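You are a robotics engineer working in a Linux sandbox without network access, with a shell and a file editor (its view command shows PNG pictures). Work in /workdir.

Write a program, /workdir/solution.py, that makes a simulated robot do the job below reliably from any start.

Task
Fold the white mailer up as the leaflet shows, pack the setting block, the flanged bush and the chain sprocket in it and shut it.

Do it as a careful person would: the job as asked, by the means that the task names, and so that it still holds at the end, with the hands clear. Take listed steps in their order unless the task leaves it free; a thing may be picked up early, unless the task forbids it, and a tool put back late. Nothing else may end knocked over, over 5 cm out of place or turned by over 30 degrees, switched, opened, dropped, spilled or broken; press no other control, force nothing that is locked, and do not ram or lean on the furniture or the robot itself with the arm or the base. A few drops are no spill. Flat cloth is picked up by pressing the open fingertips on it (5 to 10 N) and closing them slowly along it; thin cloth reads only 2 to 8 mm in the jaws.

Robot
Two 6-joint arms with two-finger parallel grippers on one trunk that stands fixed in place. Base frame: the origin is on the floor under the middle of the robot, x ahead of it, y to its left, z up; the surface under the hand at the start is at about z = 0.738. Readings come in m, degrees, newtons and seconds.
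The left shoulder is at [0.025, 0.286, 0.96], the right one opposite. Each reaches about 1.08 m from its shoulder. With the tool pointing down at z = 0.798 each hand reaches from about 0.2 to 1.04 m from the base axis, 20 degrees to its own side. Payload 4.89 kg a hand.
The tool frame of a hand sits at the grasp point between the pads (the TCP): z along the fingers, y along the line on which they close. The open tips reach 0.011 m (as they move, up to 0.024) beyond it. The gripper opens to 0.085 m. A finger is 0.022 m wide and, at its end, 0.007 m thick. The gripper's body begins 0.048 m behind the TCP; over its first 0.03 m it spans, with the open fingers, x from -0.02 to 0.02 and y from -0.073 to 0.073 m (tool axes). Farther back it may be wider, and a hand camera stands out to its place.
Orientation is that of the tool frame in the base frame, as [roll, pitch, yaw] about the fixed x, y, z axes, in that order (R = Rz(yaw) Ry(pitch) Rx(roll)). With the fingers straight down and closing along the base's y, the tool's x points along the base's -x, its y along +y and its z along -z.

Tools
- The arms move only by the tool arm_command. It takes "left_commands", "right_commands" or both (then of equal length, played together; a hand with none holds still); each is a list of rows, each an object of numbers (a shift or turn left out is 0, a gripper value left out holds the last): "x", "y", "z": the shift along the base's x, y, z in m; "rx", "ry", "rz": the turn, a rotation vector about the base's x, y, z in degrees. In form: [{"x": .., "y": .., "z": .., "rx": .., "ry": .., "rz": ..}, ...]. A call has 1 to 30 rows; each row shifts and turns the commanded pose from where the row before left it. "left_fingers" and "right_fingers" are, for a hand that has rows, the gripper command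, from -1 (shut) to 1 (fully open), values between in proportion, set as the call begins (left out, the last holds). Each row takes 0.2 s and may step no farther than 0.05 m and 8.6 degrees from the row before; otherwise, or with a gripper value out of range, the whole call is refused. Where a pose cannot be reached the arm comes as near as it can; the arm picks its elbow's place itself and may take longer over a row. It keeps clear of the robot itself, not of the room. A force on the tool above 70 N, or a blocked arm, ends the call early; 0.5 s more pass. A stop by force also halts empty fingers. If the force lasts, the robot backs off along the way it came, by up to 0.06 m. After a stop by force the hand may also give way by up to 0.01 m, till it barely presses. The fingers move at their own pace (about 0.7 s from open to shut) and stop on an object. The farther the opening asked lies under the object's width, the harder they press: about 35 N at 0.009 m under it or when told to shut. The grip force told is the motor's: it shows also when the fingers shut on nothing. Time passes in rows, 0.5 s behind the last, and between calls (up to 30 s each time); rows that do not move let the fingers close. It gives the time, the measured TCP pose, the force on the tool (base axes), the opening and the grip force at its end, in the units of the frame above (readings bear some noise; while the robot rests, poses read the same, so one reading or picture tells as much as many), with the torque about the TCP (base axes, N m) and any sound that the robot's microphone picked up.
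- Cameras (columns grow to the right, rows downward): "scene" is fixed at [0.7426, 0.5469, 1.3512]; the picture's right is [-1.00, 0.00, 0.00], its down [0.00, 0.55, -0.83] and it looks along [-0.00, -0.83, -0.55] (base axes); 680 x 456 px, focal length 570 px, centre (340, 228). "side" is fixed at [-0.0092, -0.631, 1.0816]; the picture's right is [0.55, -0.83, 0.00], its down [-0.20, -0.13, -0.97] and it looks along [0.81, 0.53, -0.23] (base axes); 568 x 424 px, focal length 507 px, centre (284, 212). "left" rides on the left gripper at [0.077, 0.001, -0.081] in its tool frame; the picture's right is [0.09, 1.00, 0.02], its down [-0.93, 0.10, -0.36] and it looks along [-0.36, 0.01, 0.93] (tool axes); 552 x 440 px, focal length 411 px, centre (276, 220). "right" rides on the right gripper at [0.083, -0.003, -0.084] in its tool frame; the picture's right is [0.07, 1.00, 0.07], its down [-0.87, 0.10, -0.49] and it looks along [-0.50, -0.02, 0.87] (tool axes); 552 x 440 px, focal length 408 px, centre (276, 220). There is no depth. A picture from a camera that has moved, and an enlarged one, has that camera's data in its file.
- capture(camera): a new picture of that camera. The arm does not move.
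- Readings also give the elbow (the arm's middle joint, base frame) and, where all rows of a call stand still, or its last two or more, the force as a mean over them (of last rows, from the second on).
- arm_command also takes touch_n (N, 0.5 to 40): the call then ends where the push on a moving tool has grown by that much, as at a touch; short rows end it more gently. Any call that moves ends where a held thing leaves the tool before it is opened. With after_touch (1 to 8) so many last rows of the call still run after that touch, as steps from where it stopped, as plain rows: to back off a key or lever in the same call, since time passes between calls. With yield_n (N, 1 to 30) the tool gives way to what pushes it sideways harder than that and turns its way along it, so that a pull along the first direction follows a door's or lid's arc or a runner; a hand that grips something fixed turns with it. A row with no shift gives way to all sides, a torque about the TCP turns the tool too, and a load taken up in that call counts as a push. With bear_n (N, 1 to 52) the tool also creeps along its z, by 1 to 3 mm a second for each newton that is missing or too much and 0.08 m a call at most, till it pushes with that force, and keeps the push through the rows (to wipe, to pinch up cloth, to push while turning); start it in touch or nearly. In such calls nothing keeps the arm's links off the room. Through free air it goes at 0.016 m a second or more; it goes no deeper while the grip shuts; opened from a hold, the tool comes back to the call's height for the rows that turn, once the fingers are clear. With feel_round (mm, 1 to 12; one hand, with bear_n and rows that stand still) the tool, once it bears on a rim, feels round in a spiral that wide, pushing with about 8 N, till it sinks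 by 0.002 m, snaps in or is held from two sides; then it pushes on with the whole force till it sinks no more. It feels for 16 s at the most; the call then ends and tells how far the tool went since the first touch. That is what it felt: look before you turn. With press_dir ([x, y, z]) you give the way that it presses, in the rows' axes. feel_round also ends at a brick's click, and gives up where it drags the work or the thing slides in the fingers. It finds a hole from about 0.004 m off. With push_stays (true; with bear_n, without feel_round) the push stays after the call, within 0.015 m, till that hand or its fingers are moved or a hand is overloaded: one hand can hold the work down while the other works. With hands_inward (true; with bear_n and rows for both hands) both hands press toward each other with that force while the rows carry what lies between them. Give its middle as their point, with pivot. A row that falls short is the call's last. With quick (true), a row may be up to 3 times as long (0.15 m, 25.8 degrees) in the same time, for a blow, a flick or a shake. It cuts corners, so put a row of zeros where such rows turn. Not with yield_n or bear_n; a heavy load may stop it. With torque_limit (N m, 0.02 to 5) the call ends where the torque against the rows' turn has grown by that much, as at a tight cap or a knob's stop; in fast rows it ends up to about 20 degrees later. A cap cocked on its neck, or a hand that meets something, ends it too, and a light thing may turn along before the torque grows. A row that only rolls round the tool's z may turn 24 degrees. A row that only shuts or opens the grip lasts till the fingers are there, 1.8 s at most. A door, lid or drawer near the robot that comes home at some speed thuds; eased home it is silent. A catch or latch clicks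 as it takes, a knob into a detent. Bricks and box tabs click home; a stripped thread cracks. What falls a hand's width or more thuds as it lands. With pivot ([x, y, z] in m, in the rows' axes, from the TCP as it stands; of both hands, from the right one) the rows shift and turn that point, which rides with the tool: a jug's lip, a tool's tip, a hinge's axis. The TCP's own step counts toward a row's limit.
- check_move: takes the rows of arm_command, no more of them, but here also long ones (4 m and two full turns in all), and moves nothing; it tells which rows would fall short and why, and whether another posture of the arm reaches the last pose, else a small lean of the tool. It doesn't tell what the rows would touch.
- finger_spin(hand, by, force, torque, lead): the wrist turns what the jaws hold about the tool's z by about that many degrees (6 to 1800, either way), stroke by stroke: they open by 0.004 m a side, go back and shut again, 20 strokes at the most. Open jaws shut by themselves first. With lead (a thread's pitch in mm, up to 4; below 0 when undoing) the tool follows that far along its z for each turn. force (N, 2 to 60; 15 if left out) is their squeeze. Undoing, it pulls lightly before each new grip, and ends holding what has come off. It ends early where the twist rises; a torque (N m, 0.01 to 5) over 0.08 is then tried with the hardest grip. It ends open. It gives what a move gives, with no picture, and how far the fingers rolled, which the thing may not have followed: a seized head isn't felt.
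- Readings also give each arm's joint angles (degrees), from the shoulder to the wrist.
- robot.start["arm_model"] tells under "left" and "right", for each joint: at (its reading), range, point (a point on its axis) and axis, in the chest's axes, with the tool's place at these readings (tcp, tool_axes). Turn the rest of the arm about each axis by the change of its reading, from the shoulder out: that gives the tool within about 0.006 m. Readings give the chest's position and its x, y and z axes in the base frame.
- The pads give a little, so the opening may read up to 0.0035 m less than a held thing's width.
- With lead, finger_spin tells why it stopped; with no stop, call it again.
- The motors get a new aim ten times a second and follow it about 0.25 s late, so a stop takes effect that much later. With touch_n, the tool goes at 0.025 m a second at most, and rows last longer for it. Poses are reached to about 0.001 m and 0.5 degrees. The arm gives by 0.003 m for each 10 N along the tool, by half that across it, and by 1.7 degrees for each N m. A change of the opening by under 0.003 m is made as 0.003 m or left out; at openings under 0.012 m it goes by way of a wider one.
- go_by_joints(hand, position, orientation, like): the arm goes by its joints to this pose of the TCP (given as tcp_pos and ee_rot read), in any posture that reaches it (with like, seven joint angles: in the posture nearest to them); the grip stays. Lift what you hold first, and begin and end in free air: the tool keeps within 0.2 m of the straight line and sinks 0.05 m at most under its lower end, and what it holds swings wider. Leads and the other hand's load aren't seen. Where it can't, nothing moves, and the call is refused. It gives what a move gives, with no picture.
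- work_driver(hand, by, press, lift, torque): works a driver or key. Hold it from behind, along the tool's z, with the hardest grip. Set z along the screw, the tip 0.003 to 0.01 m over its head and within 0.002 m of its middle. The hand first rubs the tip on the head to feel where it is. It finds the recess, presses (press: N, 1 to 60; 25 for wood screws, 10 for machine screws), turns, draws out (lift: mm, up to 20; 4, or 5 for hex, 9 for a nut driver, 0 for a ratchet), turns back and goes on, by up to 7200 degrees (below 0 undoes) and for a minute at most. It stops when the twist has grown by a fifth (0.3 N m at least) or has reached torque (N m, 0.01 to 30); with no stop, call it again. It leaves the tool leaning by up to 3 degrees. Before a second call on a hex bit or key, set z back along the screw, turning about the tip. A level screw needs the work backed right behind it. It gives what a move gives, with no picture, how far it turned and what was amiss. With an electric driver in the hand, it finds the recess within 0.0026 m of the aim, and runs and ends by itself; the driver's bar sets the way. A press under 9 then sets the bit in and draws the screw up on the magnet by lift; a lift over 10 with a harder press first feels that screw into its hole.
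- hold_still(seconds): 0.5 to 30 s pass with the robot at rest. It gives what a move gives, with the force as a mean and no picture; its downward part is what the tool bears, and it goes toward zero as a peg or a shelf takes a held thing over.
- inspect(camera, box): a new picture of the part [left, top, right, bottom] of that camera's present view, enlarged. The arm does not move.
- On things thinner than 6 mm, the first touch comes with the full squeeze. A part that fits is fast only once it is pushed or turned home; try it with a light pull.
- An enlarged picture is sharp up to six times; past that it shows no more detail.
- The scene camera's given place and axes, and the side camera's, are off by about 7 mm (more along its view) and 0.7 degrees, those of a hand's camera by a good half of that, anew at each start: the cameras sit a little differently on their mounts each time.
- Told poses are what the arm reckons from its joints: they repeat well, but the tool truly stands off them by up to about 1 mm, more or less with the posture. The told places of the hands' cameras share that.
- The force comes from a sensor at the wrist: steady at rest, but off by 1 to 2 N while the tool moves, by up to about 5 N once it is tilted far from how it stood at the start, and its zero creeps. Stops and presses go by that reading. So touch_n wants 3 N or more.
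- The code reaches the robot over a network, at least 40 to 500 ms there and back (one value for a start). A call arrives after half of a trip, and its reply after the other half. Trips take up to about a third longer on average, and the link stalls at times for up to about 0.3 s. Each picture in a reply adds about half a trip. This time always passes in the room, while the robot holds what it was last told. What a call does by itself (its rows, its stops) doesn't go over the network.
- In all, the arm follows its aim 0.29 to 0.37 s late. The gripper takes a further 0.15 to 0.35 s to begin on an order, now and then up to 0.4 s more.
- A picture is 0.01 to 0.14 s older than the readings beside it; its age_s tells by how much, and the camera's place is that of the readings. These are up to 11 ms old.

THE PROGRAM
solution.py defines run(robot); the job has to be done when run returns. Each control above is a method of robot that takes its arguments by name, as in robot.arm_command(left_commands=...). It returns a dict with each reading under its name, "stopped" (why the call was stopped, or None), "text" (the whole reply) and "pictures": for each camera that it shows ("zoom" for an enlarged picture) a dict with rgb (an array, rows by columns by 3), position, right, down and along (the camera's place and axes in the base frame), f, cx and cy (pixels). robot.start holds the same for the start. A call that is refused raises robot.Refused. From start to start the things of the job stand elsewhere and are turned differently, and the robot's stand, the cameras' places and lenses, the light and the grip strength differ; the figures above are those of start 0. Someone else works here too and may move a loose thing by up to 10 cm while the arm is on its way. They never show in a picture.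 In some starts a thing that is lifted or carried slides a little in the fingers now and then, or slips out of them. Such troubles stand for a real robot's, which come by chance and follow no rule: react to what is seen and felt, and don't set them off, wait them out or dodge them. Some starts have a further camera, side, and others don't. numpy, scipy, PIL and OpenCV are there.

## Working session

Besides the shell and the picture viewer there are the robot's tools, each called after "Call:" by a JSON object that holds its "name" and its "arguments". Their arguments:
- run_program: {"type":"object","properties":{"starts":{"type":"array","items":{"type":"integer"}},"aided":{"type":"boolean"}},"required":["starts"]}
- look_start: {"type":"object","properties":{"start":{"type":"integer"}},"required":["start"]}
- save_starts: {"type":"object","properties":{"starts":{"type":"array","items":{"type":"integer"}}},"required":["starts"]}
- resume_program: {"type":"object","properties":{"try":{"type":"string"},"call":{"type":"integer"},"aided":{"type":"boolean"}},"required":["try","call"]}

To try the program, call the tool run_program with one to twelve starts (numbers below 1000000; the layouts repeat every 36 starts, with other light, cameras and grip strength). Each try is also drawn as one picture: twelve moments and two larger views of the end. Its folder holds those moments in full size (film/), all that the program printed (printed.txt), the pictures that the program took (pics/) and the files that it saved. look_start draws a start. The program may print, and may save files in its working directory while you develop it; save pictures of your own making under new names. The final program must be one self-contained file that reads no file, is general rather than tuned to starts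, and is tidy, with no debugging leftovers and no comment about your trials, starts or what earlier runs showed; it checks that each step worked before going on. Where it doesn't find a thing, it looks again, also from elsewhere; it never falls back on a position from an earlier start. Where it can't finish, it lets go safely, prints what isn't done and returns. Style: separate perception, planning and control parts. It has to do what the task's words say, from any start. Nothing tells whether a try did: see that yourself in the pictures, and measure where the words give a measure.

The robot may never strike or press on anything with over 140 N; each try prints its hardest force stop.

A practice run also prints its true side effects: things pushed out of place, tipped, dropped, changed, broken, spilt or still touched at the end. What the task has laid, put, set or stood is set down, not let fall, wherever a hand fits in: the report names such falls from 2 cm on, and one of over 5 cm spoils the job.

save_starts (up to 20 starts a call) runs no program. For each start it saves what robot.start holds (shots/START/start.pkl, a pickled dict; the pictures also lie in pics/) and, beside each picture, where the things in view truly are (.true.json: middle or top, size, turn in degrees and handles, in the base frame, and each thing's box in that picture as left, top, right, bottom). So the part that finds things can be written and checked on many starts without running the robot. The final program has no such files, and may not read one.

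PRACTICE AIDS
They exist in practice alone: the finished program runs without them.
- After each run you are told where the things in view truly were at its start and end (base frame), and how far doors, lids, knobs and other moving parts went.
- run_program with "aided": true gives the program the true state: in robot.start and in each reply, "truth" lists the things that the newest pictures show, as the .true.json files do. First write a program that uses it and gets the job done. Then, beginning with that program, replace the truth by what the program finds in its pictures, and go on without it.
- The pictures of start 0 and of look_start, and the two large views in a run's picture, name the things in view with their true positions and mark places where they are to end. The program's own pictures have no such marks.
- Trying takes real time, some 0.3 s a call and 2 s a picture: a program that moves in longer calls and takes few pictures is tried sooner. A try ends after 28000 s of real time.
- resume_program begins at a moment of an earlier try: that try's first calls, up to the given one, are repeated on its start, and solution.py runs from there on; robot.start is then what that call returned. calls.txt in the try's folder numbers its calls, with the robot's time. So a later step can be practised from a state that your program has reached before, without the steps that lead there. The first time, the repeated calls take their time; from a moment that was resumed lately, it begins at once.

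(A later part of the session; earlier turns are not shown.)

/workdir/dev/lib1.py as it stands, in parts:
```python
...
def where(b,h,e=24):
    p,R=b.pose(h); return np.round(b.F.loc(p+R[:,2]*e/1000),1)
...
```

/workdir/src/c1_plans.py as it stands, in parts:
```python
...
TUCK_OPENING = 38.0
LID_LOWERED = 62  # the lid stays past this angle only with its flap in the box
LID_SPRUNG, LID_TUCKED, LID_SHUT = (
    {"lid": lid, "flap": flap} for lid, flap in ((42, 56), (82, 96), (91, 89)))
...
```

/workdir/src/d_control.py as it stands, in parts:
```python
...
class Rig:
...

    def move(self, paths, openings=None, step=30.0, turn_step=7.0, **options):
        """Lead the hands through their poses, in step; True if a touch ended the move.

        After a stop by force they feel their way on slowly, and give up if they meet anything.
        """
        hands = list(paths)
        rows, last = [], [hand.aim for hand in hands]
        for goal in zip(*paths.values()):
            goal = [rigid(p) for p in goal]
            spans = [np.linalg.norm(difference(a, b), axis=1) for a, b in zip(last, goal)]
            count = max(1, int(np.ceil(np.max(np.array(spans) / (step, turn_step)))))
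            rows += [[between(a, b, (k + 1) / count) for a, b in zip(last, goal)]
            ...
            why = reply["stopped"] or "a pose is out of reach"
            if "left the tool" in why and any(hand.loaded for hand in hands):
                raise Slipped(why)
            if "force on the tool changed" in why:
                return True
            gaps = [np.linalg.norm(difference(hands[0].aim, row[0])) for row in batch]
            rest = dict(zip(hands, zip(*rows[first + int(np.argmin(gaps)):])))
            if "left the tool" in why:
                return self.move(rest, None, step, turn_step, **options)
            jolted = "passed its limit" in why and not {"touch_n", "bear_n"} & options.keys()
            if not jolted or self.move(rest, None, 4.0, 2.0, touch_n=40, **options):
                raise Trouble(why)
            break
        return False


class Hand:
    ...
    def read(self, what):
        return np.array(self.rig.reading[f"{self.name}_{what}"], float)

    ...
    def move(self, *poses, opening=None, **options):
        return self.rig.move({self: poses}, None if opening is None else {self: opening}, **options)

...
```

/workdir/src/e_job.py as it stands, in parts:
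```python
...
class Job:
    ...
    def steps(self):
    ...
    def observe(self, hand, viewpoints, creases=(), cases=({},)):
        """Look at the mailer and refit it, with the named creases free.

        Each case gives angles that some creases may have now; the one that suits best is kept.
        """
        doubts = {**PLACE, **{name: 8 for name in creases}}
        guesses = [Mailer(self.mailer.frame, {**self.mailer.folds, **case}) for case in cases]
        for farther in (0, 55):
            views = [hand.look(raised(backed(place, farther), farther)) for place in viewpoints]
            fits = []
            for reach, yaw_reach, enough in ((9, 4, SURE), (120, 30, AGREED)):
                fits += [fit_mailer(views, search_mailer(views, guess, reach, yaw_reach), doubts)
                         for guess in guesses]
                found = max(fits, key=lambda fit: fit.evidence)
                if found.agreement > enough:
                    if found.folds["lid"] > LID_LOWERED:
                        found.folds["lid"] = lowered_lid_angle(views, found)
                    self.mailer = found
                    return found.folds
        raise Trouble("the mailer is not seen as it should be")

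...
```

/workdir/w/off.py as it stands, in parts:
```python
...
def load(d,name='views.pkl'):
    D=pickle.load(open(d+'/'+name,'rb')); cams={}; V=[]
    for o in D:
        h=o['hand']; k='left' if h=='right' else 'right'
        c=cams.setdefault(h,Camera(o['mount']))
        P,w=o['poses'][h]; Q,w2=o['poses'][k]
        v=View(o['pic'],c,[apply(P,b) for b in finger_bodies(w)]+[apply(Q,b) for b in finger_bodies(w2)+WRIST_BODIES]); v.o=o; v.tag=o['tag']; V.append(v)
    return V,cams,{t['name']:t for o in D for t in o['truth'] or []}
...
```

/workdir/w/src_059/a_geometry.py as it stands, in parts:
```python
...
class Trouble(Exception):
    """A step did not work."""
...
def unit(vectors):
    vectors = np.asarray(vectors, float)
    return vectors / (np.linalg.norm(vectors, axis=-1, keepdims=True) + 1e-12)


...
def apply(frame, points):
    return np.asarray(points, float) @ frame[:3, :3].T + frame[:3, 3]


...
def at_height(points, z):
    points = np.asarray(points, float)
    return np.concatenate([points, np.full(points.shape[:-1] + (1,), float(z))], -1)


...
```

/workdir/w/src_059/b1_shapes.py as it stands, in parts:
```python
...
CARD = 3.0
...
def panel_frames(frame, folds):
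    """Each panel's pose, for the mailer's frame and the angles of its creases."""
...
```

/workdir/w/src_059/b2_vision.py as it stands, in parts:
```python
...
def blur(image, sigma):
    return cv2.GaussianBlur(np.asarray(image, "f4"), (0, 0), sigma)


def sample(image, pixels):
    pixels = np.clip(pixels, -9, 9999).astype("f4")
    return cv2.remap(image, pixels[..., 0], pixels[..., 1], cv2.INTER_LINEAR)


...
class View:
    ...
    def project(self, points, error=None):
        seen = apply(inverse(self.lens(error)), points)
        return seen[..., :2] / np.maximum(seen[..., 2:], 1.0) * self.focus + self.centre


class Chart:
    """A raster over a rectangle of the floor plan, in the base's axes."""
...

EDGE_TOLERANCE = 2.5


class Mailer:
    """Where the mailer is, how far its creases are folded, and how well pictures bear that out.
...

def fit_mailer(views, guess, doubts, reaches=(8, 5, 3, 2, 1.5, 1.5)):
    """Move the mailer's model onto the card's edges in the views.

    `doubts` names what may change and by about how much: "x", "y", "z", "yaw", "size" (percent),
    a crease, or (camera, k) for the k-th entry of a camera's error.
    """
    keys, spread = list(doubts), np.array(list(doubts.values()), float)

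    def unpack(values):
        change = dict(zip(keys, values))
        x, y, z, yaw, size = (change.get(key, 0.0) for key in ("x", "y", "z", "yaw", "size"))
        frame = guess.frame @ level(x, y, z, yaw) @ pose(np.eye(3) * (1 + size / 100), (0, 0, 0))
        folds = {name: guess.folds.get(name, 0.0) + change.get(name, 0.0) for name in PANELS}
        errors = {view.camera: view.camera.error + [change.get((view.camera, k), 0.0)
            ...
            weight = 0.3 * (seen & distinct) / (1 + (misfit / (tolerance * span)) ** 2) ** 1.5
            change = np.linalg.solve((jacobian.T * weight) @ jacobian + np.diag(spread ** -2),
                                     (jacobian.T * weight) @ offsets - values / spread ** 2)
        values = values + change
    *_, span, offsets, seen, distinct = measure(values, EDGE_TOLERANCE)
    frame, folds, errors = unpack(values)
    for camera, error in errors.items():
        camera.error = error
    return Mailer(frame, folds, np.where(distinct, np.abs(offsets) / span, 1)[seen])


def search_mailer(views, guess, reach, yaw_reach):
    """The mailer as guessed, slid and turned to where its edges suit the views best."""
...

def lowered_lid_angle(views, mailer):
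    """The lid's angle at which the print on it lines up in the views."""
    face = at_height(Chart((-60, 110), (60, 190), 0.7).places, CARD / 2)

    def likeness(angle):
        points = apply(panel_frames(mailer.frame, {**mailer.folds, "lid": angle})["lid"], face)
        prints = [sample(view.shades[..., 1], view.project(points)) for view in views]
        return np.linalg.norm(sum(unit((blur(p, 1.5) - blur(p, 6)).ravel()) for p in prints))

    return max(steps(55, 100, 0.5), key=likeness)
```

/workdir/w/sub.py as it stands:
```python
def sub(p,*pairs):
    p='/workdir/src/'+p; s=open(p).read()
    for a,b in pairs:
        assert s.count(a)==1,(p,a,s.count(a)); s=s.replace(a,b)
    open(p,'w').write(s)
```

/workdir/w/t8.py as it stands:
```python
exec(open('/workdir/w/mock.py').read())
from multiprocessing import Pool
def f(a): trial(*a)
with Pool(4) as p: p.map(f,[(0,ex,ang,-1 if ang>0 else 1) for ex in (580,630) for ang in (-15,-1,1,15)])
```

View /workdir/w/a.png

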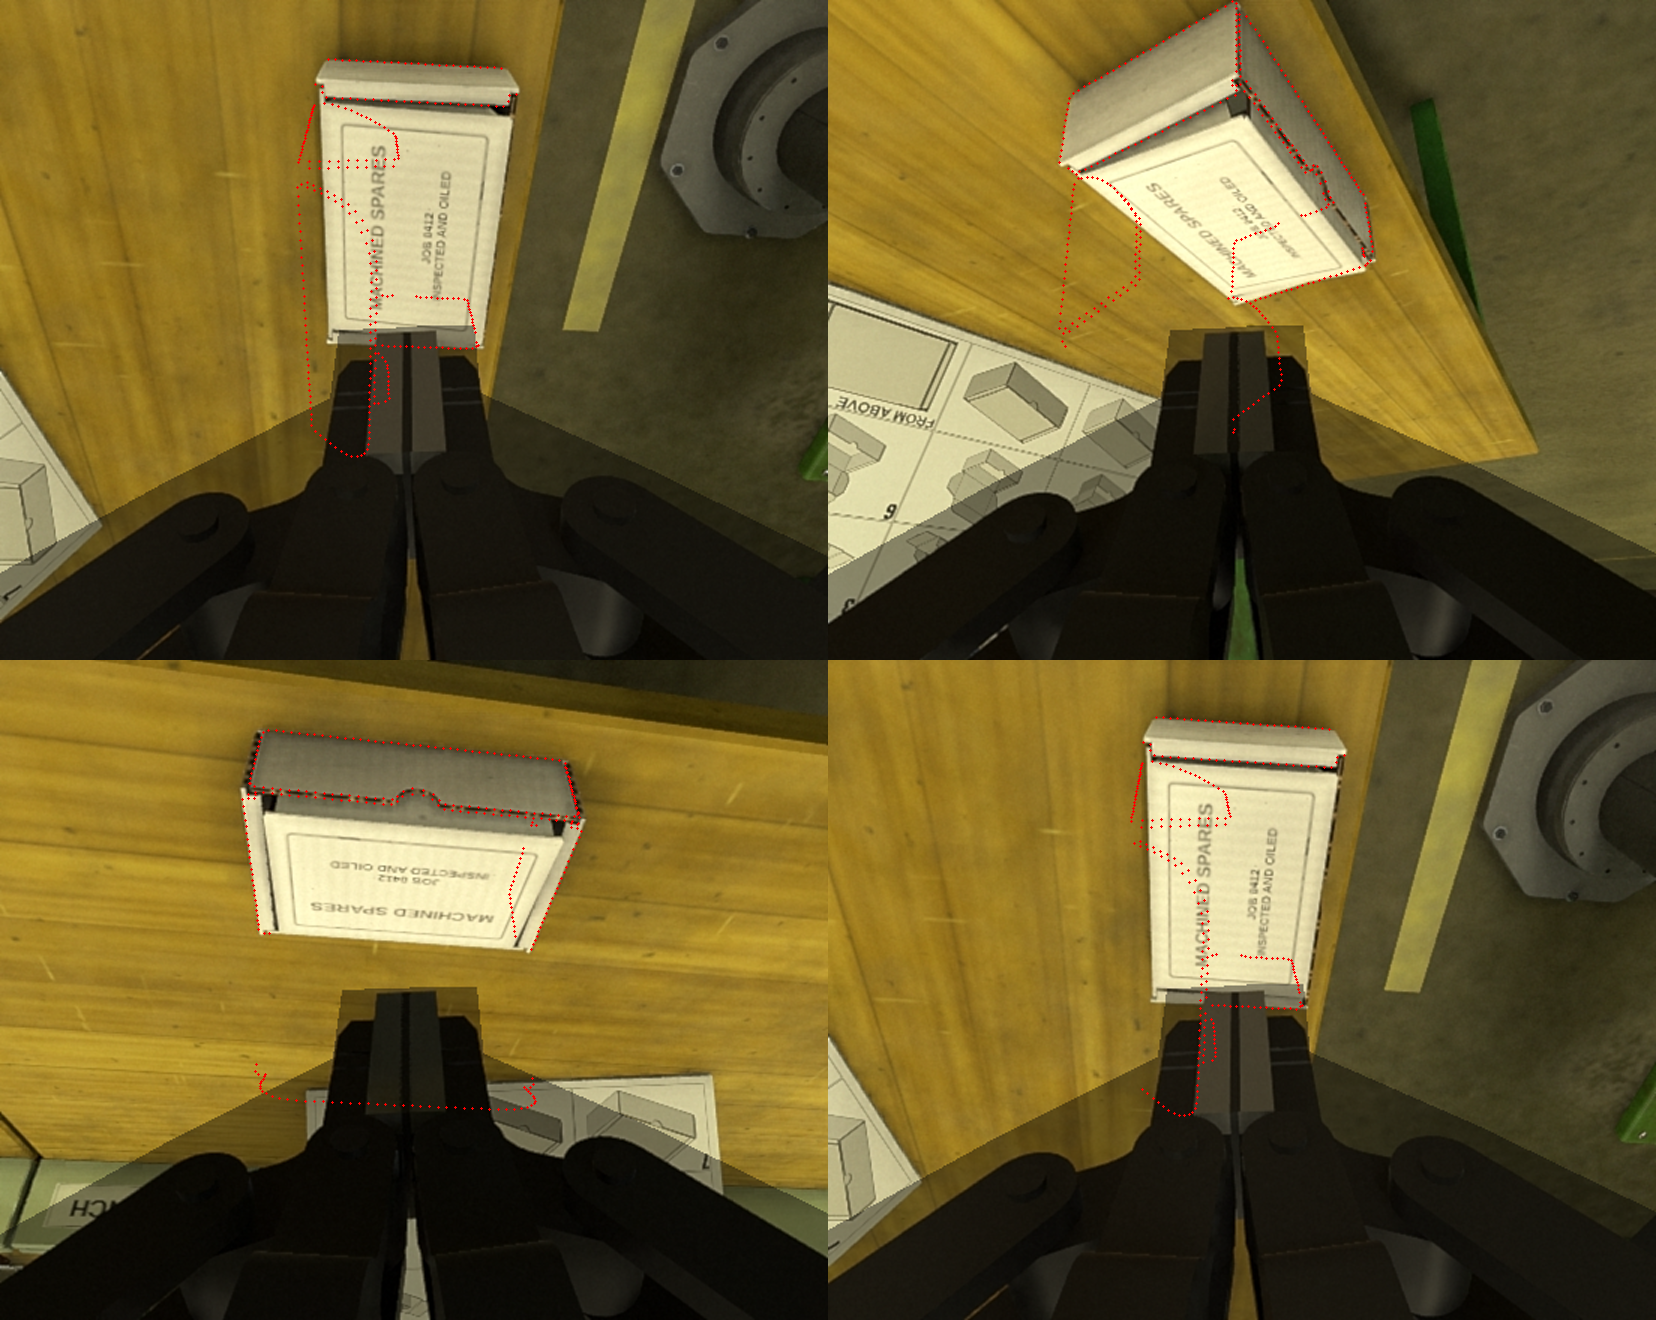

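```bash
cd /workdir && cat > w/t10.py <<'EOF'
exec(open('/workdir/w/off.py').read())
from multiprocessing import Pool
cv2.setNumThreads(1)
def like(views,mailer):
    face = at_height(Chart((-60, 110), (60, 190), 0.7).places, CARD / 2)
    def likeness(angle):
        points = apply(panel_frames(mailer.frame, {**mailer.folds, "lid": angle})["lid"], face)
        prints = [sample(view.shades[..., 1], view.project(points)) for view in views]
        return np.linalg.norm(sum(unit((blur(p, 1.5) - blur(p, 6)).ravel()) for p in prints))/len(views)
    return max((likeness(a),a) for a in steps(55,100,0.5))
def one(d):
    V,cams,T=load(d); G={}; out=[]
    for i,v in enumerate(V):
        if 'guess' in v.o and v.tag[0] in('shut','fold_lid_edges'): G.setdefault(id(v.o['guess']),[]).append(v); v.i=i
    for vs in list(G.values())[3:6]:
        vs=vs[:3]; v=vs[0]; v.camera.error=v.o['error']; F,folds,creases,cases=v.o['guess']
        R=[fit_mailer(vs,search_mailer(vs,Mailer(F,{**folds,**c}),9,4),{"x": 8, "y": 8, "yaw": 4,**{n:8 for n in creases}}) for c in cases]
        out.append(v.tag[0][:4]+' '+' '.join(f"{m.folds['lid']:.0f}:{m.evidence:.0f}" for m in R)+' L%.2f@%.0f'%like(vs,R[0])+' %.2f@%.0f'%like(vs,R[-1]))
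    return d[5:]+' | '+' | '.join(out)
if __name__=='__main__':
    with Pool(2) as p:
        for r in p.imap(one,[d for pat in sys.argv[1:] for d in sorted(glob.glob('runs/'+pat+'*'))]): print(r,flush=True)
EOF
timeout 570 python w/t10.py 060 059_start49 059_start50
```

```text
060_start52 | fold 2:249 2:327 L0.63@85 0.63@85 | shut 4:19 41:-23 84:82 85:123 L0.97@82 0.97@82 | shut 91:116 42:-69 90:115 90:120 L0.97@92 0.97@92
060_start61 | fold 1:230 1:346 L0.61@68 0.61@68 | shut 1:67 40:36 84:159 84:142 L0.98@82 0.98@82 | shut 89:121 42:22 90:147 93:177 L0.98@91 0.98@91
060_start62 | fold 2:247 2:339 L0.61@83 0.61@83 | shut 3:-13 38:-61 83:155 83:153 L0.98@82 0.98@82 | shut 93:149 39:-73 93:148 94:165 L0.98@92 0.98@92
060_start63 | fold 2:257 2:367 L0.62@68 0.62@68 | shut -1:19 41:36 84:127 84:131 L0.97@82 0.97@82 | shut 94:207 41:54 94:207 90:123 L0.96@92 0.96@92
060_start64 | fold 0:262 0:331 L0.61@84 0.61@84 | shut 2:16 37:-14 83:116 83:116 L0.97@82 0.97@82 | shut 90:85 38:-5 89:86 94:172 L0.99@92 0.99@92
060_start65 | fold 2:222 2:300 L0.60@68 0.60@68 | shut -2:-38 41:-27 84:75 85:77 L0.99@83 0.99@83 | shut 92:39 41:-52 92:42 91:34 L0.99@93 0.99@93
060_start66 | fold -0:217 -0:332 L0.65@66 0.65@66 | shut 1:-15 40:-11 84:106 84:105 L0.97@82 0.97@82 | shut 91:94 41:-23 90:73 93:109 L0.97@92 0.97@92
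060_start67 | fold 2:288 2:341 L0.62@90 0.62@90 | shut 1:48 40:33 87:85 87:85 L0.96@83 0.96@83 | shut 91:53 40:47 90:53 89:79 L0.97@92 0.97@92
060_start68 | fold 2:223 2:329 L0.60@68 0.60@68 | shut 3:69 40:49 85:76 85:77 L0.99@82 0.99@82 | shut 4:58 41:-30 86:28 87:11 L0.99@88 0.99@88
060_start69 | fold 1:272 1:364 L0.62@68 0.62@68 | shut -3:16 41:3 84:103 84:102 L0.98@82 0.98@82 | shut 90:52 39:-28 90:49 90:51 L0.99@92 0.99@92
060_start70 | fold 1:243 1:341 L0.61@85 0.61@85 | shut 3:0 42:-4 85:120 85:120 L0.98@83 0.98@83 | shut 90:108 39:-37 90:108 90:116 L0.97@92 0.97@92
060_start71 | fold 1:303 1:375 L0.62@66 0.62@66 | shut 3:71 42:27 85:90 85:105 L0.99@83 0.99@83 | shut 90:93 43:29 90:95 90:87 L0.99@92 0.99@92
059_start49 | fold 2:180 2:292 L0.61@69 0.61@69 | shut 0:11 40:-50 85:79 85:67 L0.99@82 0.99@82 | shut 90:36 40:-58 90:31 89:40 L0.99@92 0.99@92
059_start50 | fold -1:198 -1:313 L0.60@66 0.60@66 | shut -4:-50 41:4 82:241 82:228 L0.96@80 0.96@80 | shut 88:157 38:0 88:142 93:236 L0.98@90 0.97@90
```

```bash
cd /workdir && sed -n 255,290p runs/060_start66/log.txt | cut -c1-150; echo; sed -n 284,308p runs/060_start71/log.txt | cut -c1-150; cat runs/060_start66/printed.txt | tail -5;  cat runs/060_start71/printed.txt | tail -5; grep -n '^ *284 \|^ *283 ' runs/060_start66/calls.txt | cut -c1-300
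```

```text
   266 614.4 observe l [-135.1  -92.3  186.1] e[ 0.4 -0.9  0. ] F[ 0.1 -0.2  1. ] w0.0
   268 617.5 observe l [-154.5   -1.5  172.3] e[-0.4  1.  -0.4] F[-0.5  0.7  0.7] w0.0
SEE #50 call 269 agr 0.97 [607.4   3.7 744.7] -74.6 front=82 back=78
   270 619.3 square_walls r [79.3  7.1 22. ] e[-0.2 -0.3  3.3] F[-2.8 -0.1  8.3] w2.8
   271 620.5 square_walls r [79.2  7.2 21.4] e[-0.4 -0.2  5.8] F[-2.3 -2.7 13.4] w2.8
   272 621.6 square_walls r [79.   6.9 20.6] e[-0.5 -0.5  7.8] F[-2.5 -5.9 17.1] w2.8
   273 622.7 square_walls r [79.1  6.9 17.7] e[-0.4 -0.5  7.3] F[-2.9 -5.6 17.5] w2.8
   274 623.9 square_walls r [79.1  7.1 15.9] e[-0.4 -0.3  6.6] F[-3.2 -4.4 15.2] w2.8
   275 624.8 square_walls r [79.4  7.8 15.6] e[-0.1  0.5  0.7] F[-2.2  0.9  4. ] w2.8
   276 627.7 observe l [-135.8  -91.8  187.2] e[-0.4 -0.3  1.1] F[0.3 0.7 0.6] w0.0
   278 630.9 observe l [-153.4   -1.7  173. ] e[0.7 0.9 0.3] F[-0.9  0.9  0.8] w0.0
SEE #52 call 279 agr 0.96 [608.6   4.2 744.7] -74.3 front=88 back=85
   280 635.3 lift_side l [-211.4  -34.    24. ] e[-0.4 -0.9 -0.3] F[-1.3  2.7  1.6] w0.0
   281 637.8 lift_side touch_n l [-211.3  -33.4  -18.7] e[-0.3 -0.3 -0.9] F[-1.4  3.   1.5] w0.0
   282 641.8 lift_side l [-133.4   -7.6   71.4] e[-0.8 -0.1  0.3] F[-2.   2.   0.1] w0.0
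   283 643.3 roll_over l [-133.1   -8.2   71.3] e[-0.4 -0.7  0.2] F[-1.6  2.2  0.7] w49.6
   284 646.5 roll_over l [-78.7  -7.4  60.6] e[ 5.8  0.  38.6] F[0.2 0.  1.3] w49.6 !! stopped in row 13 (right hand): the force on the tool passed it
   285 651.4 roll_over touch_n l [-85.2  -6.7  22.1] e[-0.8  0.7 -0.2] F[ 1.5 -0.4  2.8] w50.0
   286 653.1 seat_tab l [-80.3  -5.4  19.5] e[-0.3  0.6  0.5] F[2.5 0.  3.9] w30.8
   287 654.9 seat_tab l [-80.3  -5.1  21.4] e[-0.3  0.9  1.4] F[ 0.4 -0.9  6.5] w9.2
   288 656.6 seat_tab l [-80.9  -4.9  21.9] e[-0.9  1.1 -0.1] F[ 2.7 -0.8  2.4] w9.2
   289 657.7 seat_tab l [-80.5  -5.7  21.3] e[-0.5  0.3  0.8] F[1.7 0.  5.2] w9.2
   290 658.8 seat_tab l [-80.5  -5.6  21.3] e[-0.5  0.4  2.1] F[ 2.5 -1.6  7.6] w9.2
   291 660.0 seat_tab l [-80.5  -5.6  21.3] e[-0.5  0.4  3.4] F[-0.1 -1.5 10.2] w9.2
   292 661.1 seat_tab l [-80.4  -5.5  21.3] e[-0.4  0.5  4.7] F[ 1.5 -2.3 12.3] w9.2
   293 662.2 seat_tab l [-80.5  -5.4  21.3] e[-0.5  0.6  6. ] F[ 2.1 -0.9 16.8] w9.2
   294 663.4 seat_tab l [-80.4  -5.4  21.2] e[-0.4  0.6  7.1] F[ 0.7 -3.7 19.1] w9.2
   295 664.5 seat_tab l [-80.4  -5.4  21.2] e[-0.4  0.6  8.4] F[ 1.1 -1.4 21. ] w9.2
   296 665.6 seat_tab l [-80.4  -5.4  21.2] e[-0.4  0.6  9.6] F[ 0.8 -2.1 22.9] w9.2
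   297 666.7 seat_tab l [-80.4  -5.3  21. ] e[-0.4  0.7 10.7] F[-0.2 -2.9 27.2] w9.2
   298 667.9 seat_tab l [-80.2  -5.2  20.8] e[-0.2  0.8 11.6] F[-0.5 -3.  29.3] w9.2
   299 669.0 seat_tab l [-80.1  -4.8  20.6] e[-0.1  1.2 12.5] F[-0.4 -3.2 29.4] w9.2
   300 670.1 seat_tab l [-80.   -4.6  20.1] e[ 0.   1.4 13. ] F[-1.4 -3.8 31.8] w9.6 !! heard: click
   301 671.2 seat_tab l [-80.   -4.5  19.9] e[ 0.   1.5 13.5] F[-1.1 -3.9 31.8] w9.6
   302 672.3 seat_tab l [-79.8  -4.5  19.7] e[ 0.2  1.6 14. ] F[-1.3 -4.4 33.6] w9.6
   303 673.5 seat_tab l [-79.8  -4.5  19.3] e[ 0.3  1.5 14.1] F[-1.7 -4.5 33.7] w9.6

   296 696.8 square_walls l [-78.4   7.5  13.6] e[ 0.  -1.2  8.9] F[ 0.4 -4.9 18. ] w2.7
   297 697.8 square_walls l [-78.1   8.3  13.9] e[ 0.3 -0.3  1.2] F[ 1.3 -0.5  3.2] w2.7
   298 700.9 observe r [133.2 -79.2 202.3] e[ 0.   0.1 -0.3] F[ 0.3 -0.2 -0.3] w0.0
   300 704.3 observe r [143.    1.9 188.8] e[ 0.7 -0.5 -0.1] F[ 0.5 -0.3  1. ] w0.0
SEE #56 call 301 agr 0.96 [590.8  -0.8 749.6] -97.3 front=90 back=87
   302 708.4 lift_side r [210.4 -31.7  25. ] e[-0.6  0.   0.8] F[0.9 0.1 1.8] w0.0
   303 711.0 lift_side touch_n r [210.9 -31.6 -17.3] e[-0.1  0.1  0.4] F[1.3 0.1 2.2] w0.0
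   304 715.1 lift_side r [132.5  -7.4  71.5] e[-0.1  0.2  0.4] F[ 1.5 -0.5  0.1] w0.0
   305 717.0 roll_over r [132.9  -7.6  72. ] e[ 0.2 -0.1  0.9] F[ 1.9 -0.7  0.6] w50.0
   306 722.1 roll_over r [83.5 -7.5 23.8] e[-0.9 -0.1  1.5] F[-2.8 -0.1  2.1] w50.5
   307 724.0 seat_tab r [79.2 -6.  19.8] e[-0.9 -0.   0.8] F[-2.9 -0.2  2. ] w30.0
   308 725.8 seat_tab r [80.3 -6.4 22.2] e[ 0.3 -0.4  2.2] F[ 0.1 -2.8  7. ] w9.2
   309 727.1 seat_tab r [80.  -7.6 22.3] e[-0.  -1.6  0.3] F[-0.1  0.5  0.5] w9.2 !! stopped in row 3 (right hand): the force on the tool passed its l
   310 729.0 seat_tab touch_n r [79.9 -6.9 22.4] e[-0.1 -0.9  0.4] F[-0.1 -0.8  0. ] w9.2
   311 730.2 seat_tab r [80.2 -6.1 21.8] e[ 0.2 -0.1  1.4] F[ 0.2 -2.3  3.5] w9.2
   312 731.5 seat_tab r [80.1 -6.2 21.8] e[ 0.1 -0.2  2.7] F[ 0.4 -1.6  6.6] w9.2
   313 732.8 seat_tab r [80.  -6.1 21.7] e[-0.  -0.1  4. ] F[ 0.8 -1.9  8.8] w9.2
   314 734.1 seat_tab r [80.  -6.1 21.7] e[-0.  -0.1  5.3] F[ 1.4 -2.3 10.9] w9.2
   315 735.4 seat_tab r [79.8 -6.  21.7] e[-0.2 -0.   6.6] F[ 1.8 -3.3 15.7] w9.2
   316 736.6 seat_tab r [79.7 -5.8 21.7] e[-0.3  0.2  7.8] F[ 2.1 -3.5 17.6] w9.2
   317 737.9 seat_tab r [79.3 -5.6 21.7] e[-0.7  0.4  9.1] F[ 2.3 -3.9 20. ] w9.2
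   318 739.2 seat_tab r [79.3 -5.4 21.8] e[-0.7  0.6 10.4] F[ 0.5 -4.2 21.9] w9.2
   319 740.5 seat_tab r [79.1 -5.4 21.8] e[-0.9  0.6 11.7] F[ 2.8 -2.5 26.6] w9.2
   320 741.7 seat_tab r [79.2 -5.3 21.8] e[-0.8  0.7 13. ] F[ 1.2 -2.8 28.7] w9.2
   321 743.0 seat_tab r [79.2 -5.3 21.7] e[-0.8  0.7 14.3] F[ 1.4 -3.1 30.7] w9.2
The mailer is folded, packed and shut.
The mailer is folded, packed and shut.
283:283 643.3 s arm_command
284:284 646.5 s arm_command
```

```bash
cd /workdir && grep -rl -i 'hardest' runs --include=*.txt --include=*.json | head; grep -v 's arm_command$\|s capture$\|hold_still$' runs/060_start66/calls.txt | head; grep -l 'passed its limit' runs/*/log.txt; grep 'passed its limit' runs/*/log.txt | cut -c1-170
```

```text
runs/027_start28/printed.txt
165 351.5 s go_by_joints
175 393.8 s go_by_joints
181 408.5 s go_by_joints
191 450.5 s go_by_joints
runs/053_start28/log.txt
runs/059_start58/log.txt
runs/060_start66/log.txt
runs/060_start71/log.txt
runs/053_start28/log.txt:   335 667.2 roll_side l [-213.8  -41.3    0.5] e[-82.  -34.1 -71.2] F[-0.8 -4.  -1.4] w4.4 !! stopped in row 3 (left hand): the force on the too
runs/053_start28/log.txt:<run_path>.Trouble: stopped in row 3 (left hand): the force on the tool passed its limit at 141 N (the readings are from after the stop); the com
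runs/059_start58/log.txt:   243 565.0 seat_tab l [-80.3  -7.3  19.6] e[-0.3 -1.3  0.5] F[-0.4  1.7  0.7] w9.3 !! stopped in row 2 (left hand): the force on the tool passe
runs/059_start58/log.txt:<run_path>.Trouble: stopped in row 2 (left hand): the force on the tool passed its limit at 70 N (the readings are from after the stop); the comm
runs/060_start66/log.txt:   284 646.5 roll_over l [-78.7  -7.4  60.6] e[ 5.8  0.  38.6] F[0.2 0.  1.3] w49.6 !! stopped in row 13 (right hand): the force on the tool pass
runs/060_start71/log.txt:   309 727.1 seat_tab r [80.  -7.6 22.3] e[-0.  -1.6  0.3] F[-0.1  0.5  0.5] w9.2 !! stopped in row 3 (right hand): the force on the tool passed 
```

```bash
cd /workdir && cp -r src w/src_060 && cat > /tmp/e.py <<'EOF'
exec(open('w/sub.py').read())
s=open('src/b2_vision.py').read()
old=s[s.index('def lowered_lid_angle'):]
sub('b2_vision.py',(old,''),
('EDGE_TOLERANCE = 2.5\n','''EDGE_TOLERANCE = 2.5
LID_LOWERED = 62  # the lid stays past this angle only with its flap in the box
'''),
('def fit_mailer(','''def match_print(views, frame, folds):
    """The lowered lid's angle at which its print lines up best in the views, and whether it does."""
    face = at_height(Chart((-60, 110), (60, 190), 0.7).places, CARD / 2)

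    def likeness(angle):
        points = apply(panel_frames(frame, {**folds, "lid": angle})["lid"], face)
        prints = [sample(view.shades[..., 1], view.project(points)) for view in views]
        return np.linalg.norm(sum(unit((blur(p, 1.5) - blur(p, 6)).ravel()) for p in prints))

    best = max(steps(55, 100, 0.5), key=likeness)
    return best, likeness(best) > 0.85 * len(views)


def fit_mailer('''),
('''    a crease, or (camera, k) for the k-th entry of a camera's error.
''','''    a crease, or (camera, k) for the k-th entry of a camera's error. A lowered lid shows few edges,
    so it is judged by its print, which weighs half as much as all the edges.
'''),
('''    return Mailer(frame, folds, np.where(distinct, np.abs(offsets) / span, 1)[seen])
''','''    misfits = np.where(distinct, np.abs(offsets) / span, 1)[seen]
    if folds["lid"] > LID_LOWERED:
        folds["lid"], lined_up = match_print(views, frame, folds)
        misfits = np.append(misfits, np.full(len(misfits) // 2, not lined_up))
    return Mailer(frame, folds, misfits)
'''))
sub('b2_vision.py',('"""The lowered lid\'s angle at which its print lines up best in the views, and whether it does."""','"""The lid\'s angle at which its print lines up best in the views, and whether it lines up."""'))
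sub('c1_plans.py',('LID_LOWERED = 62  # the lid stays past this angle only with its flap in the box\n',''))
sub('e_job.py',('''                    if found.folds["lid"] > LID_LOWERED:
                        found.folds["lid"] = lowered_lid_angle(views, found)
''',''))
sub('d_control.py',('def move(self, paths, openings=None, step=30.0, turn_step=7.0, **options):','def move(self, paths, openings=None, step=30.0, turn_step=7.0, wary=False, **options):'),
('After a stop by force they feel their way on slowly, and give up if they meet anything.','After a stop by force they feel their way on warily, and give up if they meet anything.'),
('''                return self.move(rest, None, step, turn_step, **options)
            jolted = "passed its limit" in why and not {"touch_n", "bear_n"} & options.keys()
            if not jolted or self.move(rest, None, 4.0, 2.0, touch_n=40, **options):
                raise Trouble(why)
''','''                return self.move(rest, None, step, turn_step, wary, **options)
            if wary or "passed its limit" not in why:
                raise Trouble(why)
            if {"touch_n", "bear_n"} & options.keys():
                return self.move(rest, None, step, turn_step, True, **options)
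            if self.move(rest, None, 4.0, 2.0, True, touch_n=40, **options):
                raise Trouble(why)
'''))
EOF
python /tmp/e.py && tail -c 300 src/b2_vision.py | cat -A | tail -5; grep -n 'def unit' -A4 src/a_geometry.py; timeout 560 python w/t10.py 060_start68 060_start67 060_start71 059_start49 060_start65 060_start69
```

```text
            score -= np.sum(sample(slopes.astype("f4"), pixels) * normals, (1, 2))$
    best_turn, best_offset = np.unravel_index(np.argmax(scores), scores.shape)$
    return Mailer(shift(*offsets[best_offset]) @ turns[best_turn] @ guess.frame, guess.folds)$
$
$
31:def unit(vectors):
32-    vectors = np.asarray(vectors, float)
33-    return vectors / (np.linalg.norm(vectors, axis=-1, keepdims=True) + 1e-12)
34-
35-
060_start68 | fold 2:223 2:329 L0.60@68 0.60@68 | shut 3:69 40:49 82:475 82:477 L0.99@82 0.99@82 | shut 4:58 41:-30 88:450 88:420 L0.99@88 0.99@88
060_start67 | fold 2:288 2:341 L0.62@90 0.62@90 | shut 1:48 40:33 83:536 83:537 L0.96@83 0.96@83 | shut 92:528 40:47 92:523 92:533 L0.97@92 0.97@92
060_start71 | fold 1:303 1:375 L0.62@66 0.62@66 | shut 3:71 42:27 83:497 83:526 L0.99@83 0.99@83 | shut 92:566 43:29 92:568 92:531 L0.99@92 0.99@92
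059_start49 | fold 2:180 2:292 L0.61@69 0.61@69 | shut 0:11 40:-50 82:530 82:509 L0.99@82 0.99@82 | shut 92:500 40:-58 92:497 92:496 L0.99@92 0.99@92
060_start65 | fold 2:222 2:300 L0.60@68 0.60@68 | shut -2:-38 41:-27 83:507 83:509 L0.99@83 0.99@83 | shut 93:545 41:-52 93:548 93:507 L0.99@93 0.99@93
060_start69 | fold 1:272 1:364 L0.62@68 0.62@68 | shut -3:16 41:3 82:550 82:549 L0.98@82 0.98@82 | shut 92:550 39:-28 92:550 92:518 L0.99@92 0.99@92
```

```bash
cd /workdir && cat src/a_geometry.py src/b3_things.py src/c0_arm.py; cat w/build.sh w/ends.py
```

```text
"""Fold the white mailer, pack the three parts in it and shut it.

Lengths are in millimetres and angles in degrees. A pose is a 4x4 matrix. A hand's pose has
the tool's axes and its origin between the tips of the shut fingers.

The mailer's frame lies on the bench under the middle of its base: x to its right, y from the
front wall toward the lid. The bench's frame lies on its front edge: x along it, y inward.
"""
import itertools

import cv2
import numpy as np
from scipy.spatial.transform import Rotation

# ======================================================================================
# Geometry
# ======================================================================================

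X, Y, Z = np.eye(3)
TIP = 24.0  # shut fingertips beyond the TCP


class Trouble(Exception):
    """A step did not work."""


class Slipped(Trouble):
    """A held part left the fingers."""


def unit(vectors):
    vectors = np.asarray(vectors, float)
    return vectors / (np.linalg.norm(vectors, axis=-1, keepdims=True) + 1e-12)


def cos_sin(angle):
    return np.cos(np.radians(angle)), np.sin(np.radians(angle))


def wrap(angle, period=360.0):
    return (angle + period / 2) % period - period / 2


def pose(axes, origin):
    matrix = np.eye(4)
    matrix[:3, :3], matrix[:3, 3] = axes, origin
    return matrix


def shift(x, y, z):
    return pose(np.eye(3), (x, y, z))


def rotation(vector):
    return cv2.Rodrigues(np.radians(np.asarray(vector, float)))[0]


def turn(axis, angle, through=(0, 0, 0)):
    axes = rotation(unit(axis) * angle)
    return pose(axes, np.asarray(through) - axes @ through)


def level(x, y, z, yaw):
    return pose(rotation(Z * yaw), (x, y, z))


def yaw_of(frame):
    return np.degrees(np.arctan2(frame[1, 0], frame[0, 0]))


def apply(frame, points):
    return np.asarray(points, float) @ frame[:3, :3].T + frame[:3, 3]


def inverse(frame):
    return np.linalg.inv(frame)


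def rigid(frame):
    return pose(frame[:3, :3] / np.linalg.norm(frame[:3, 0]), frame[:3, 3])


def difference(start, end):
    """The shift and the rotation vector that lead from one pose to another."""
    turned = Rotation.from_matrix(rigid(end)[:3, :3] @ rigid(start)[:3, :3].T)
    return end[:3, 3] - start[:3, 3], turned.as_rotvec(degrees=True)


def between(start, end, share):
    moved, turned = difference(start, end)
    return pose(rotation(turned * share) @ start[:3, :3], start[:3, 3] + moved * share)


def steps(first, last, step):
    return np.linspace(first, last, int(np.ceil(abs(last - first) / step)) + 1)


def at_height(points, z):
    points = np.asarray(points, float)
    return np.concatenate([points, np.full(points.shape[:-1] + (1,), float(z))], -1)


def tool(point, along, camera_side, contact=(0, 0, 0)):
    """The hand's pose that points `along` and puts its own point `contact` on `point`."""
    z = unit(along)
    x = unit(camera_side - z * (z @ camera_side))
    axes = np.stack([x, np.cross(z, x), z], 1)
    return pose(axes, np.asarray(point, float) - axes @ contact)


def backed(hand_pose, distance):
    return hand_pose @ shift(0, 0, -distance)


def raised(hand_pose, height):
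    return shift(0, 0, height) @ hand_pose


def tip_level(opening):
    """The z of the fingertips in the hand's frame: the linkage draws them back as it opens."""
    return np.sqrt(57.0 ** 2 - (opening / 2 - 6) ** 2) - 56.7


# ---- the bench -----------------------------------------------------------------------

def disc(radius):
    return cv2.getStructuringElement(cv2.MORPH_ELLIPSE, (2 * int(radius) + 1,) * 2)


def woodenness(view, shades, _seen):
    red, green, blue = np.moveaxis(blur(shades, 0.7) - view.camera.wood, 2, 0)
    distance = np.sqrt((red + green + blue) ** 2 + ((red - green) / 0.045) ** 2
                       + ((red + green - 2 * blue) / 0.36) ** 2)
    return np.clip(2.6 - distance, 0, 1)


class Bench:
    """The wooden top round the blank, with its frame.

    `room` tells how far points are from where the top ends or something large stands on it,
    `bare` how far from anything that is neither wood nor the blank.
    """

    def __init__(self, views, blank):
        self.chart = chart = Chart((350, -900), (1300, 900), 2.5)
        z = blank[2, 3]
        card = chart.fill(apply(blank, at_height(BLANK, 0)))
        covered = cv2.dilate(card, disc(4)) > 0
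        ring = (cv2.dilate(card, disc(24)) > 0) & ~covered
        for camera in {view.camera for view in views}:
            shades, seen = chart.mosaic([view for view in views if view.camera is camera], z,
                                        lambda view, shades, seen: shades)
            camera.wood = np.median(shades[ring & seen], 0)
        wood = np.maximum(chart.mosaic(views, z, woodenness)[0][..., 0], covered)
        likely, sure = (cv2.morphologyEx((wood > share).astype("u1"), cv2.MORPH_OPEN, disc(3))
                        for share in (0.52, 0.7))
        top = cv2.morphologyEx(likely, cv2.MORPH_CLOSE, disc(2))
        outlines, _ = cv2.findContours(top, cv2.RETR_EXTERNAL, cv2.CHAIN_APPROX_SIMPLE)
        top = cv2.drawContours(top * 0, [max(outlines, key=cv2.contourArea)], 0, 1, cv2.FILLED)
        self.frame = self.front_edge(top & sure, covered, z)
        self.room = Region(chart, cv2.morphologyEx(top, cv2.MORPH_CLOSE, disc(20)))
        self.bare = Region(chart, top & likely)

    def front_edge(self, top, covered, z):
        rows, first = np.arange(len(top)), top.argmax(1)
        points = self.chart.places[rows, first][(first > 0) & ~covered[rows, first]]
        x, y = (points[np.abs(points[:, 1]) < 550] - (self.chart.cell / 2, 0)).T
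        if len(x) < 120:
            raise Trouble("the bench's front edge is not seen")
        lines = [np.polyfit(y[[k, k + 100]], x[[k, k + 100]], 1) for k in range(len(x) - 100)]
        line = max(lines, key=lambda line: np.sum(np.abs(np.polyval(line, y) - x) < 4))
        for _ in range(3):
            near = np.abs(np.polyval(line, y) - x) < 5
            line = np.polyfit(y[near], x[near], 1)
        return level(line[1], 0, z, -90 - np.degrees(np.arctan(line[0])))

    def depth_of(self, points):
        return apply(inverse(self.frame), points)[..., 1]


# ---- the parts -----------------------------------------------------------------------

def circle(radius, z, centre=(0, 0)):
    return at_height(np.stack(cos_sin(np.arange(0, 360, 10.0)), 1) * radius + centre, z)


def balanced(plus, minus):
    return plus / plus.sum() - minus / minus.sum()


class Part:
    """One of the things to pack. A kind of part tells what marks it out in a picture."""

    name, radius, grip_width, yaws, least_score = "", 0.0, 0.0, (0,), 0.0
    height = plane = 19.5

    def __init__(self):
        self.frame, self.size, self.packed = None, 1.0, False

    @property
    def place(self):
        return self.frame[:3, 3]

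    def match(self, views, chart, z, allowed, variants, eye):
        """The best (score, x, y, yaw, size, height), for a part seen from `eye` relative to it."""
        features, _ = chart.mosaic(views, z + self.plane,
                                   lambda *picture: self.feature(*picture, chart.cell))
        half = chart.cell * round(48 / chart.cell)
        patch, found = Chart((-half, -half), (half + 0.1, half + 0.1), chart.cell), []
        for yaw, size, height in variants:
            def draw(*outlines):
                points = apply(turn(Z, yaw), np.vstack(outlines) * (size, size, 1)) - eye
                points = eye + points * (self.plane - eye[2]) / points[:, 2:]
                return patch.fill(cv2.convexHull(points[:, :2].astype("f4"))[:, 0])
            kernels = np.atleast_3d(self.pattern(draw, height, chart.cell))
            score = sum(correlate(features[..., k], kernels[..., k])
                        for k in range(kernels.shape[2]))
            found.append((*peak(chart, score * allowed), yaw, size, height))
        return max(found)

    def find(self, views, bench, others, reach=None, strictness=1.0):
        """Look for the part, all over the bench or within reach of where it last was."""
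        z = bench.frame[2, 3]
        if reach is None:
            chart, eye = Chart((450, -750), (1200, 750), 1.5), Z * 1e5
        else:
            chart = Chart(self.place[:2] - reach - 45, self.place[:2] + reach + 45, 1.0)
            eye = views[0].eye - self.place
        allowed = bench.room(chart.places) > -10
        allowed &= bench.depth_of(at_height(chart.places, z)) < 560
        for other in others:
            if other is not self and other.frame is not None:
                allowed &= np.linalg.norm(chart.places - other.place[:2], axis=2) > 33
        variants = itertools.product(self.yaws, (0.96, 1.04), [self.height])
        score, x, y, yaw, size, _ = self.match(views, chart, z, allowed, variants, eye)
        if reach is not None:
            yaws = yaw + np.arange(-6, 7, 2) if len(self.yaws) > 1 else self.yaws
            chart = Chart((x - 55, y - 55), (x + 55, y + 55), 0.5)
            score, x, y, yaw, size, _ = self.match(
                views, chart, z, np.linalg.norm(chart.places - (x, y), axis=2) < 12,
                itertools.product(yaws, (0.92, 0.96, 1.0, 1.04, 1.08), (18, self.height, 21)),
                views[0].eye - (x, y, z))
        self.score = score
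        if score < self.least_score * (0.6 if reach is None else strictness):
            return False
        self.frame, self.size = level(x, y, z, yaw), size
        return True


class Sprocket(Part):
    """A black toothed disc under a hub."""

    name, radius, grip_width, least_score = "chain sprocket", 24.5, 30.0, 0.6
    plane = 8.0

    @staticmethod
    def feature(view, shades, _seen, _cell):
        return np.clip((view.camera.wood[0] - shades[..., 0] - 0.3) / 0.4, 0, 1)

    @staticmethod
    def pattern(draw, height, cell):
        body = draw(circle(22.5, 0), circle(22.5, 4)) | draw(circle(15, 0), circle(15, height))
        return balanced(body, cv2.dilate(body, disc(9 / cell)) - body)


class Block(Part):
    """A steel block with six holes."""

    name, radius, grip_width, least_score = "setting block", 34.0, 56.0, 0.36
    yaws, width = range(0, 180, 10), 38.0

    @staticmethod
    def feature(_view, shades, seen, cell):
        return np.clip(contrast(shades.mean(2), seen, 4 / cell), -0.4, 0.3)

    def pattern(self, draw, _height, _cell):
        holes = sum(draw(circle(3.8, self.height, (x, y))) for x in (-17, 0, 17) for y in (-9, 9))
        return balanced(draw(corners((-26, 26), (-17, 17), [self.height])) - holes, holes)


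class Bush(Part):
    """A brass tube on a flange: of the wood's colour, so it is told by its round edges."""

    name, radius, grip_width, least_score = "flanged bush", 20.0, 28.0, 0.42

    @staticmethod
    def slopes(image, sigma):
        """Per pixel, the squared slope times the cosine and sine of twice its bearing."""
        dy, dx = np.gradient(np.atleast_3d(blur(image, sigma)), axis=(0, 1))
        return np.stack([(dx * dx - dy * dy).sum(2), (2 * dx * dy).sum(2)], 2)

    def feature(self, _view, shades, _seen, cell):
        slopes = self.slopes(shades, 0.7 / cell) / cell ** 2
        return slopes / (np.linalg.norm(slopes, axis=2, keepdims=True) + 0.08 ** 2)

    def pattern(self, draw, height, cell):
        tube = cv2.dilate(draw(circle(14, 3), circle(14, height)), disc(2 / cell))
        flange, rim, bore = (self.slopes(draw(circle(radius, z)), 0.8 / cell)
                             for radius, z in ((20, 3), (14, height), (9, height)))
        edges = flange * (1 - tube[..., None]) + rim + 2 * bore
        return edges / np.linalg.norm(edges, axis=2).sum()


# ======================================================================================
# Planning
# ======================================================================================

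class Arm:
    """An arm's kinematics, from the model that the robot tells."""

    MOVING = [0, 1, 3, 4, 5, 6]

    def __init__(self, model, chest):
        self.known = np.array(model["at"], float)[self.MOVING]
        self.limits = np.array(model["range"], float)[self.MOVING]
        self.points = (np.array(model["point"])[self.MOVING] + chest) * 1000
        self.axes = unit(np.array(model["axis"])[self.MOVING])
        self.hand = pose(Rotation.from_matrix(np.array(model["tool_axes"]).T).as_matrix(),
                         (np.array(model["tcp"]) + chest) * 1000) @ shift(0, 0, TIP)

    def forward(self, joints):
        """The hand's pose, and a point and the direction of each joint's axis."""
        frame, points, axes = np.eye(4), [], []
        for point, axis, angle in zip(self.points, self.axes, joints - self.known):
            points.append(apply(frame, point))
            axes.append(frame[:3, :3] @ axis)
            frame = frame @ turn(axis, angle, point)
        return frame @ self.hand, np.array(points), np.array(axes)

    def follow(self, goal, joints):
        """The joint angles near the given ones that reach the pose, and whether they do."""
        for _ in range(30):
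            reached, points, axes = self.forward(joints)
            moved, turned = difference(reached, goal)
            error = np.r_[moved, 300 * np.radians(turned)]
            if np.linalg.norm(error) < 0.5:
                return joints, True
            jacobian = np.vstack([np.cross(axes, reached[:3, 3] - points).T, 300 * axes.T])
            change = jacobian.T @ np.linalg.solve(jacobian @ jacobian.T + 10 * np.eye(6), error)
            joints = joints + np.degrees(change / max(1, np.abs(change).max() / 0.3))
        return joints, False

    def posture(self, goal, flipped=False):
        """Joint angles for the pose with the elbow up, or None if it is out of reach."""
        goal = rigid(goal)
        lean = np.cross(self.hand[:3, 2], goal[:3, 2])
        angle = np.degrees(np.arctan2(np.linalg.norm(lean), self.hand[:3, 2] @ goal[:3, 2]))
        unrolled = pose(rotation(unit(lean) * angle) @ self.hand[:3, :3], goal[:3, 3])
        joints = self.known
        for share in (0.34, 0.67, 1.0):
            joints, _ = self.follow(between(self.hand, unrolled, share), joints)
        roll = yaw_of(inverse(unrolled) @ goal) * np.sign(self.axes[5] @ self.hand[:3, 2])
        joints = joints + np.array([0, 0, 0, 0, 0, roll])
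        if flipped:
            joints = joints * (1, 1, 1, 1, -1, 1) + (0, 0, 0, -180, 0, 180)
        joints, reached = self.follow(goal, joints)
        joints[5] = wrap(joints[5])
        return joints if reached and self.slack(joints) > 0 else None

    def slack(self, joints):
        """How far the joint nearest to its end is from it."""
        return min((joints - self.limits[:, 0]).min(), (self.limits[:, 1] - joints).min())

    def reaches(self, *goals):
        """Whether all the poses are reached with some range to spare."""
        postures = (self.posture(goal) for goal in goals)
        return all(joints is not None and self.slack(joints) > 10 for joints in postures)

    def drawn_in(self, goal):
        """The pose, moved toward the shoulder as far as reach asks for."""
        inward = unit((self.points[0] - goal[:3, 3]) * (1, 1, 0))
        nearer = (shift(*inward * distance) @ goal for distance in range(0, 200, 15))
        return next((candidate for candidate in nearer if self.reaches(candidate)), goal)


cd /workdir; cat src/[a-e]*.py > solution.py
[ "$1" = final ] || cat src/z_debug.py >> solution.py
[ -f "$1" ] && echo "RESUME='$(cat $1)'" >> solution.py && echo $1
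[ -n "$LAST" ] && echo "LAST='$LAST'" >> solution.py
[ -f "$2" ] && cat $2 >> solution.py
python -m py_compile solution.py
import sys,glob,cv2,numpy as np
ims=[]
for d in [d for a in sys.argv[1:] for d in sorted(glob.glob('runs/'+a+'*'))]:
    im=cv2.resize(cv2.imread(sorted(glob.glob(d+'/pics/*.png')+glob.glob(d+'/pics/*.jpg'))[-1])[:260,110:450],(300,229))
    cv2.putText(im,d.split('start')[1],(4,22),0,0.8,(0,255,255),2); ims.append(im)
while len(ims)%4: ims.append(ims[0]*0)
cv2.imwrite('w/a.png',np.vstack([np.hstack(ims[i:i+4]) for i in range(0,len(ims),4)]))
```

```bash
cd /workdir && sh w/build.sh final && wc -l solution.py && awk 'length>100' solution.py; python w/t8.py 2>&1 | tail -3; python -m pyflakes solution.py 2>&1 | head
```

```text
1986 solution.py
0 630 15 -1 0
0 580 -1 1 0
0 630 -1 1 0
python3.13: No module named pyflakes
```

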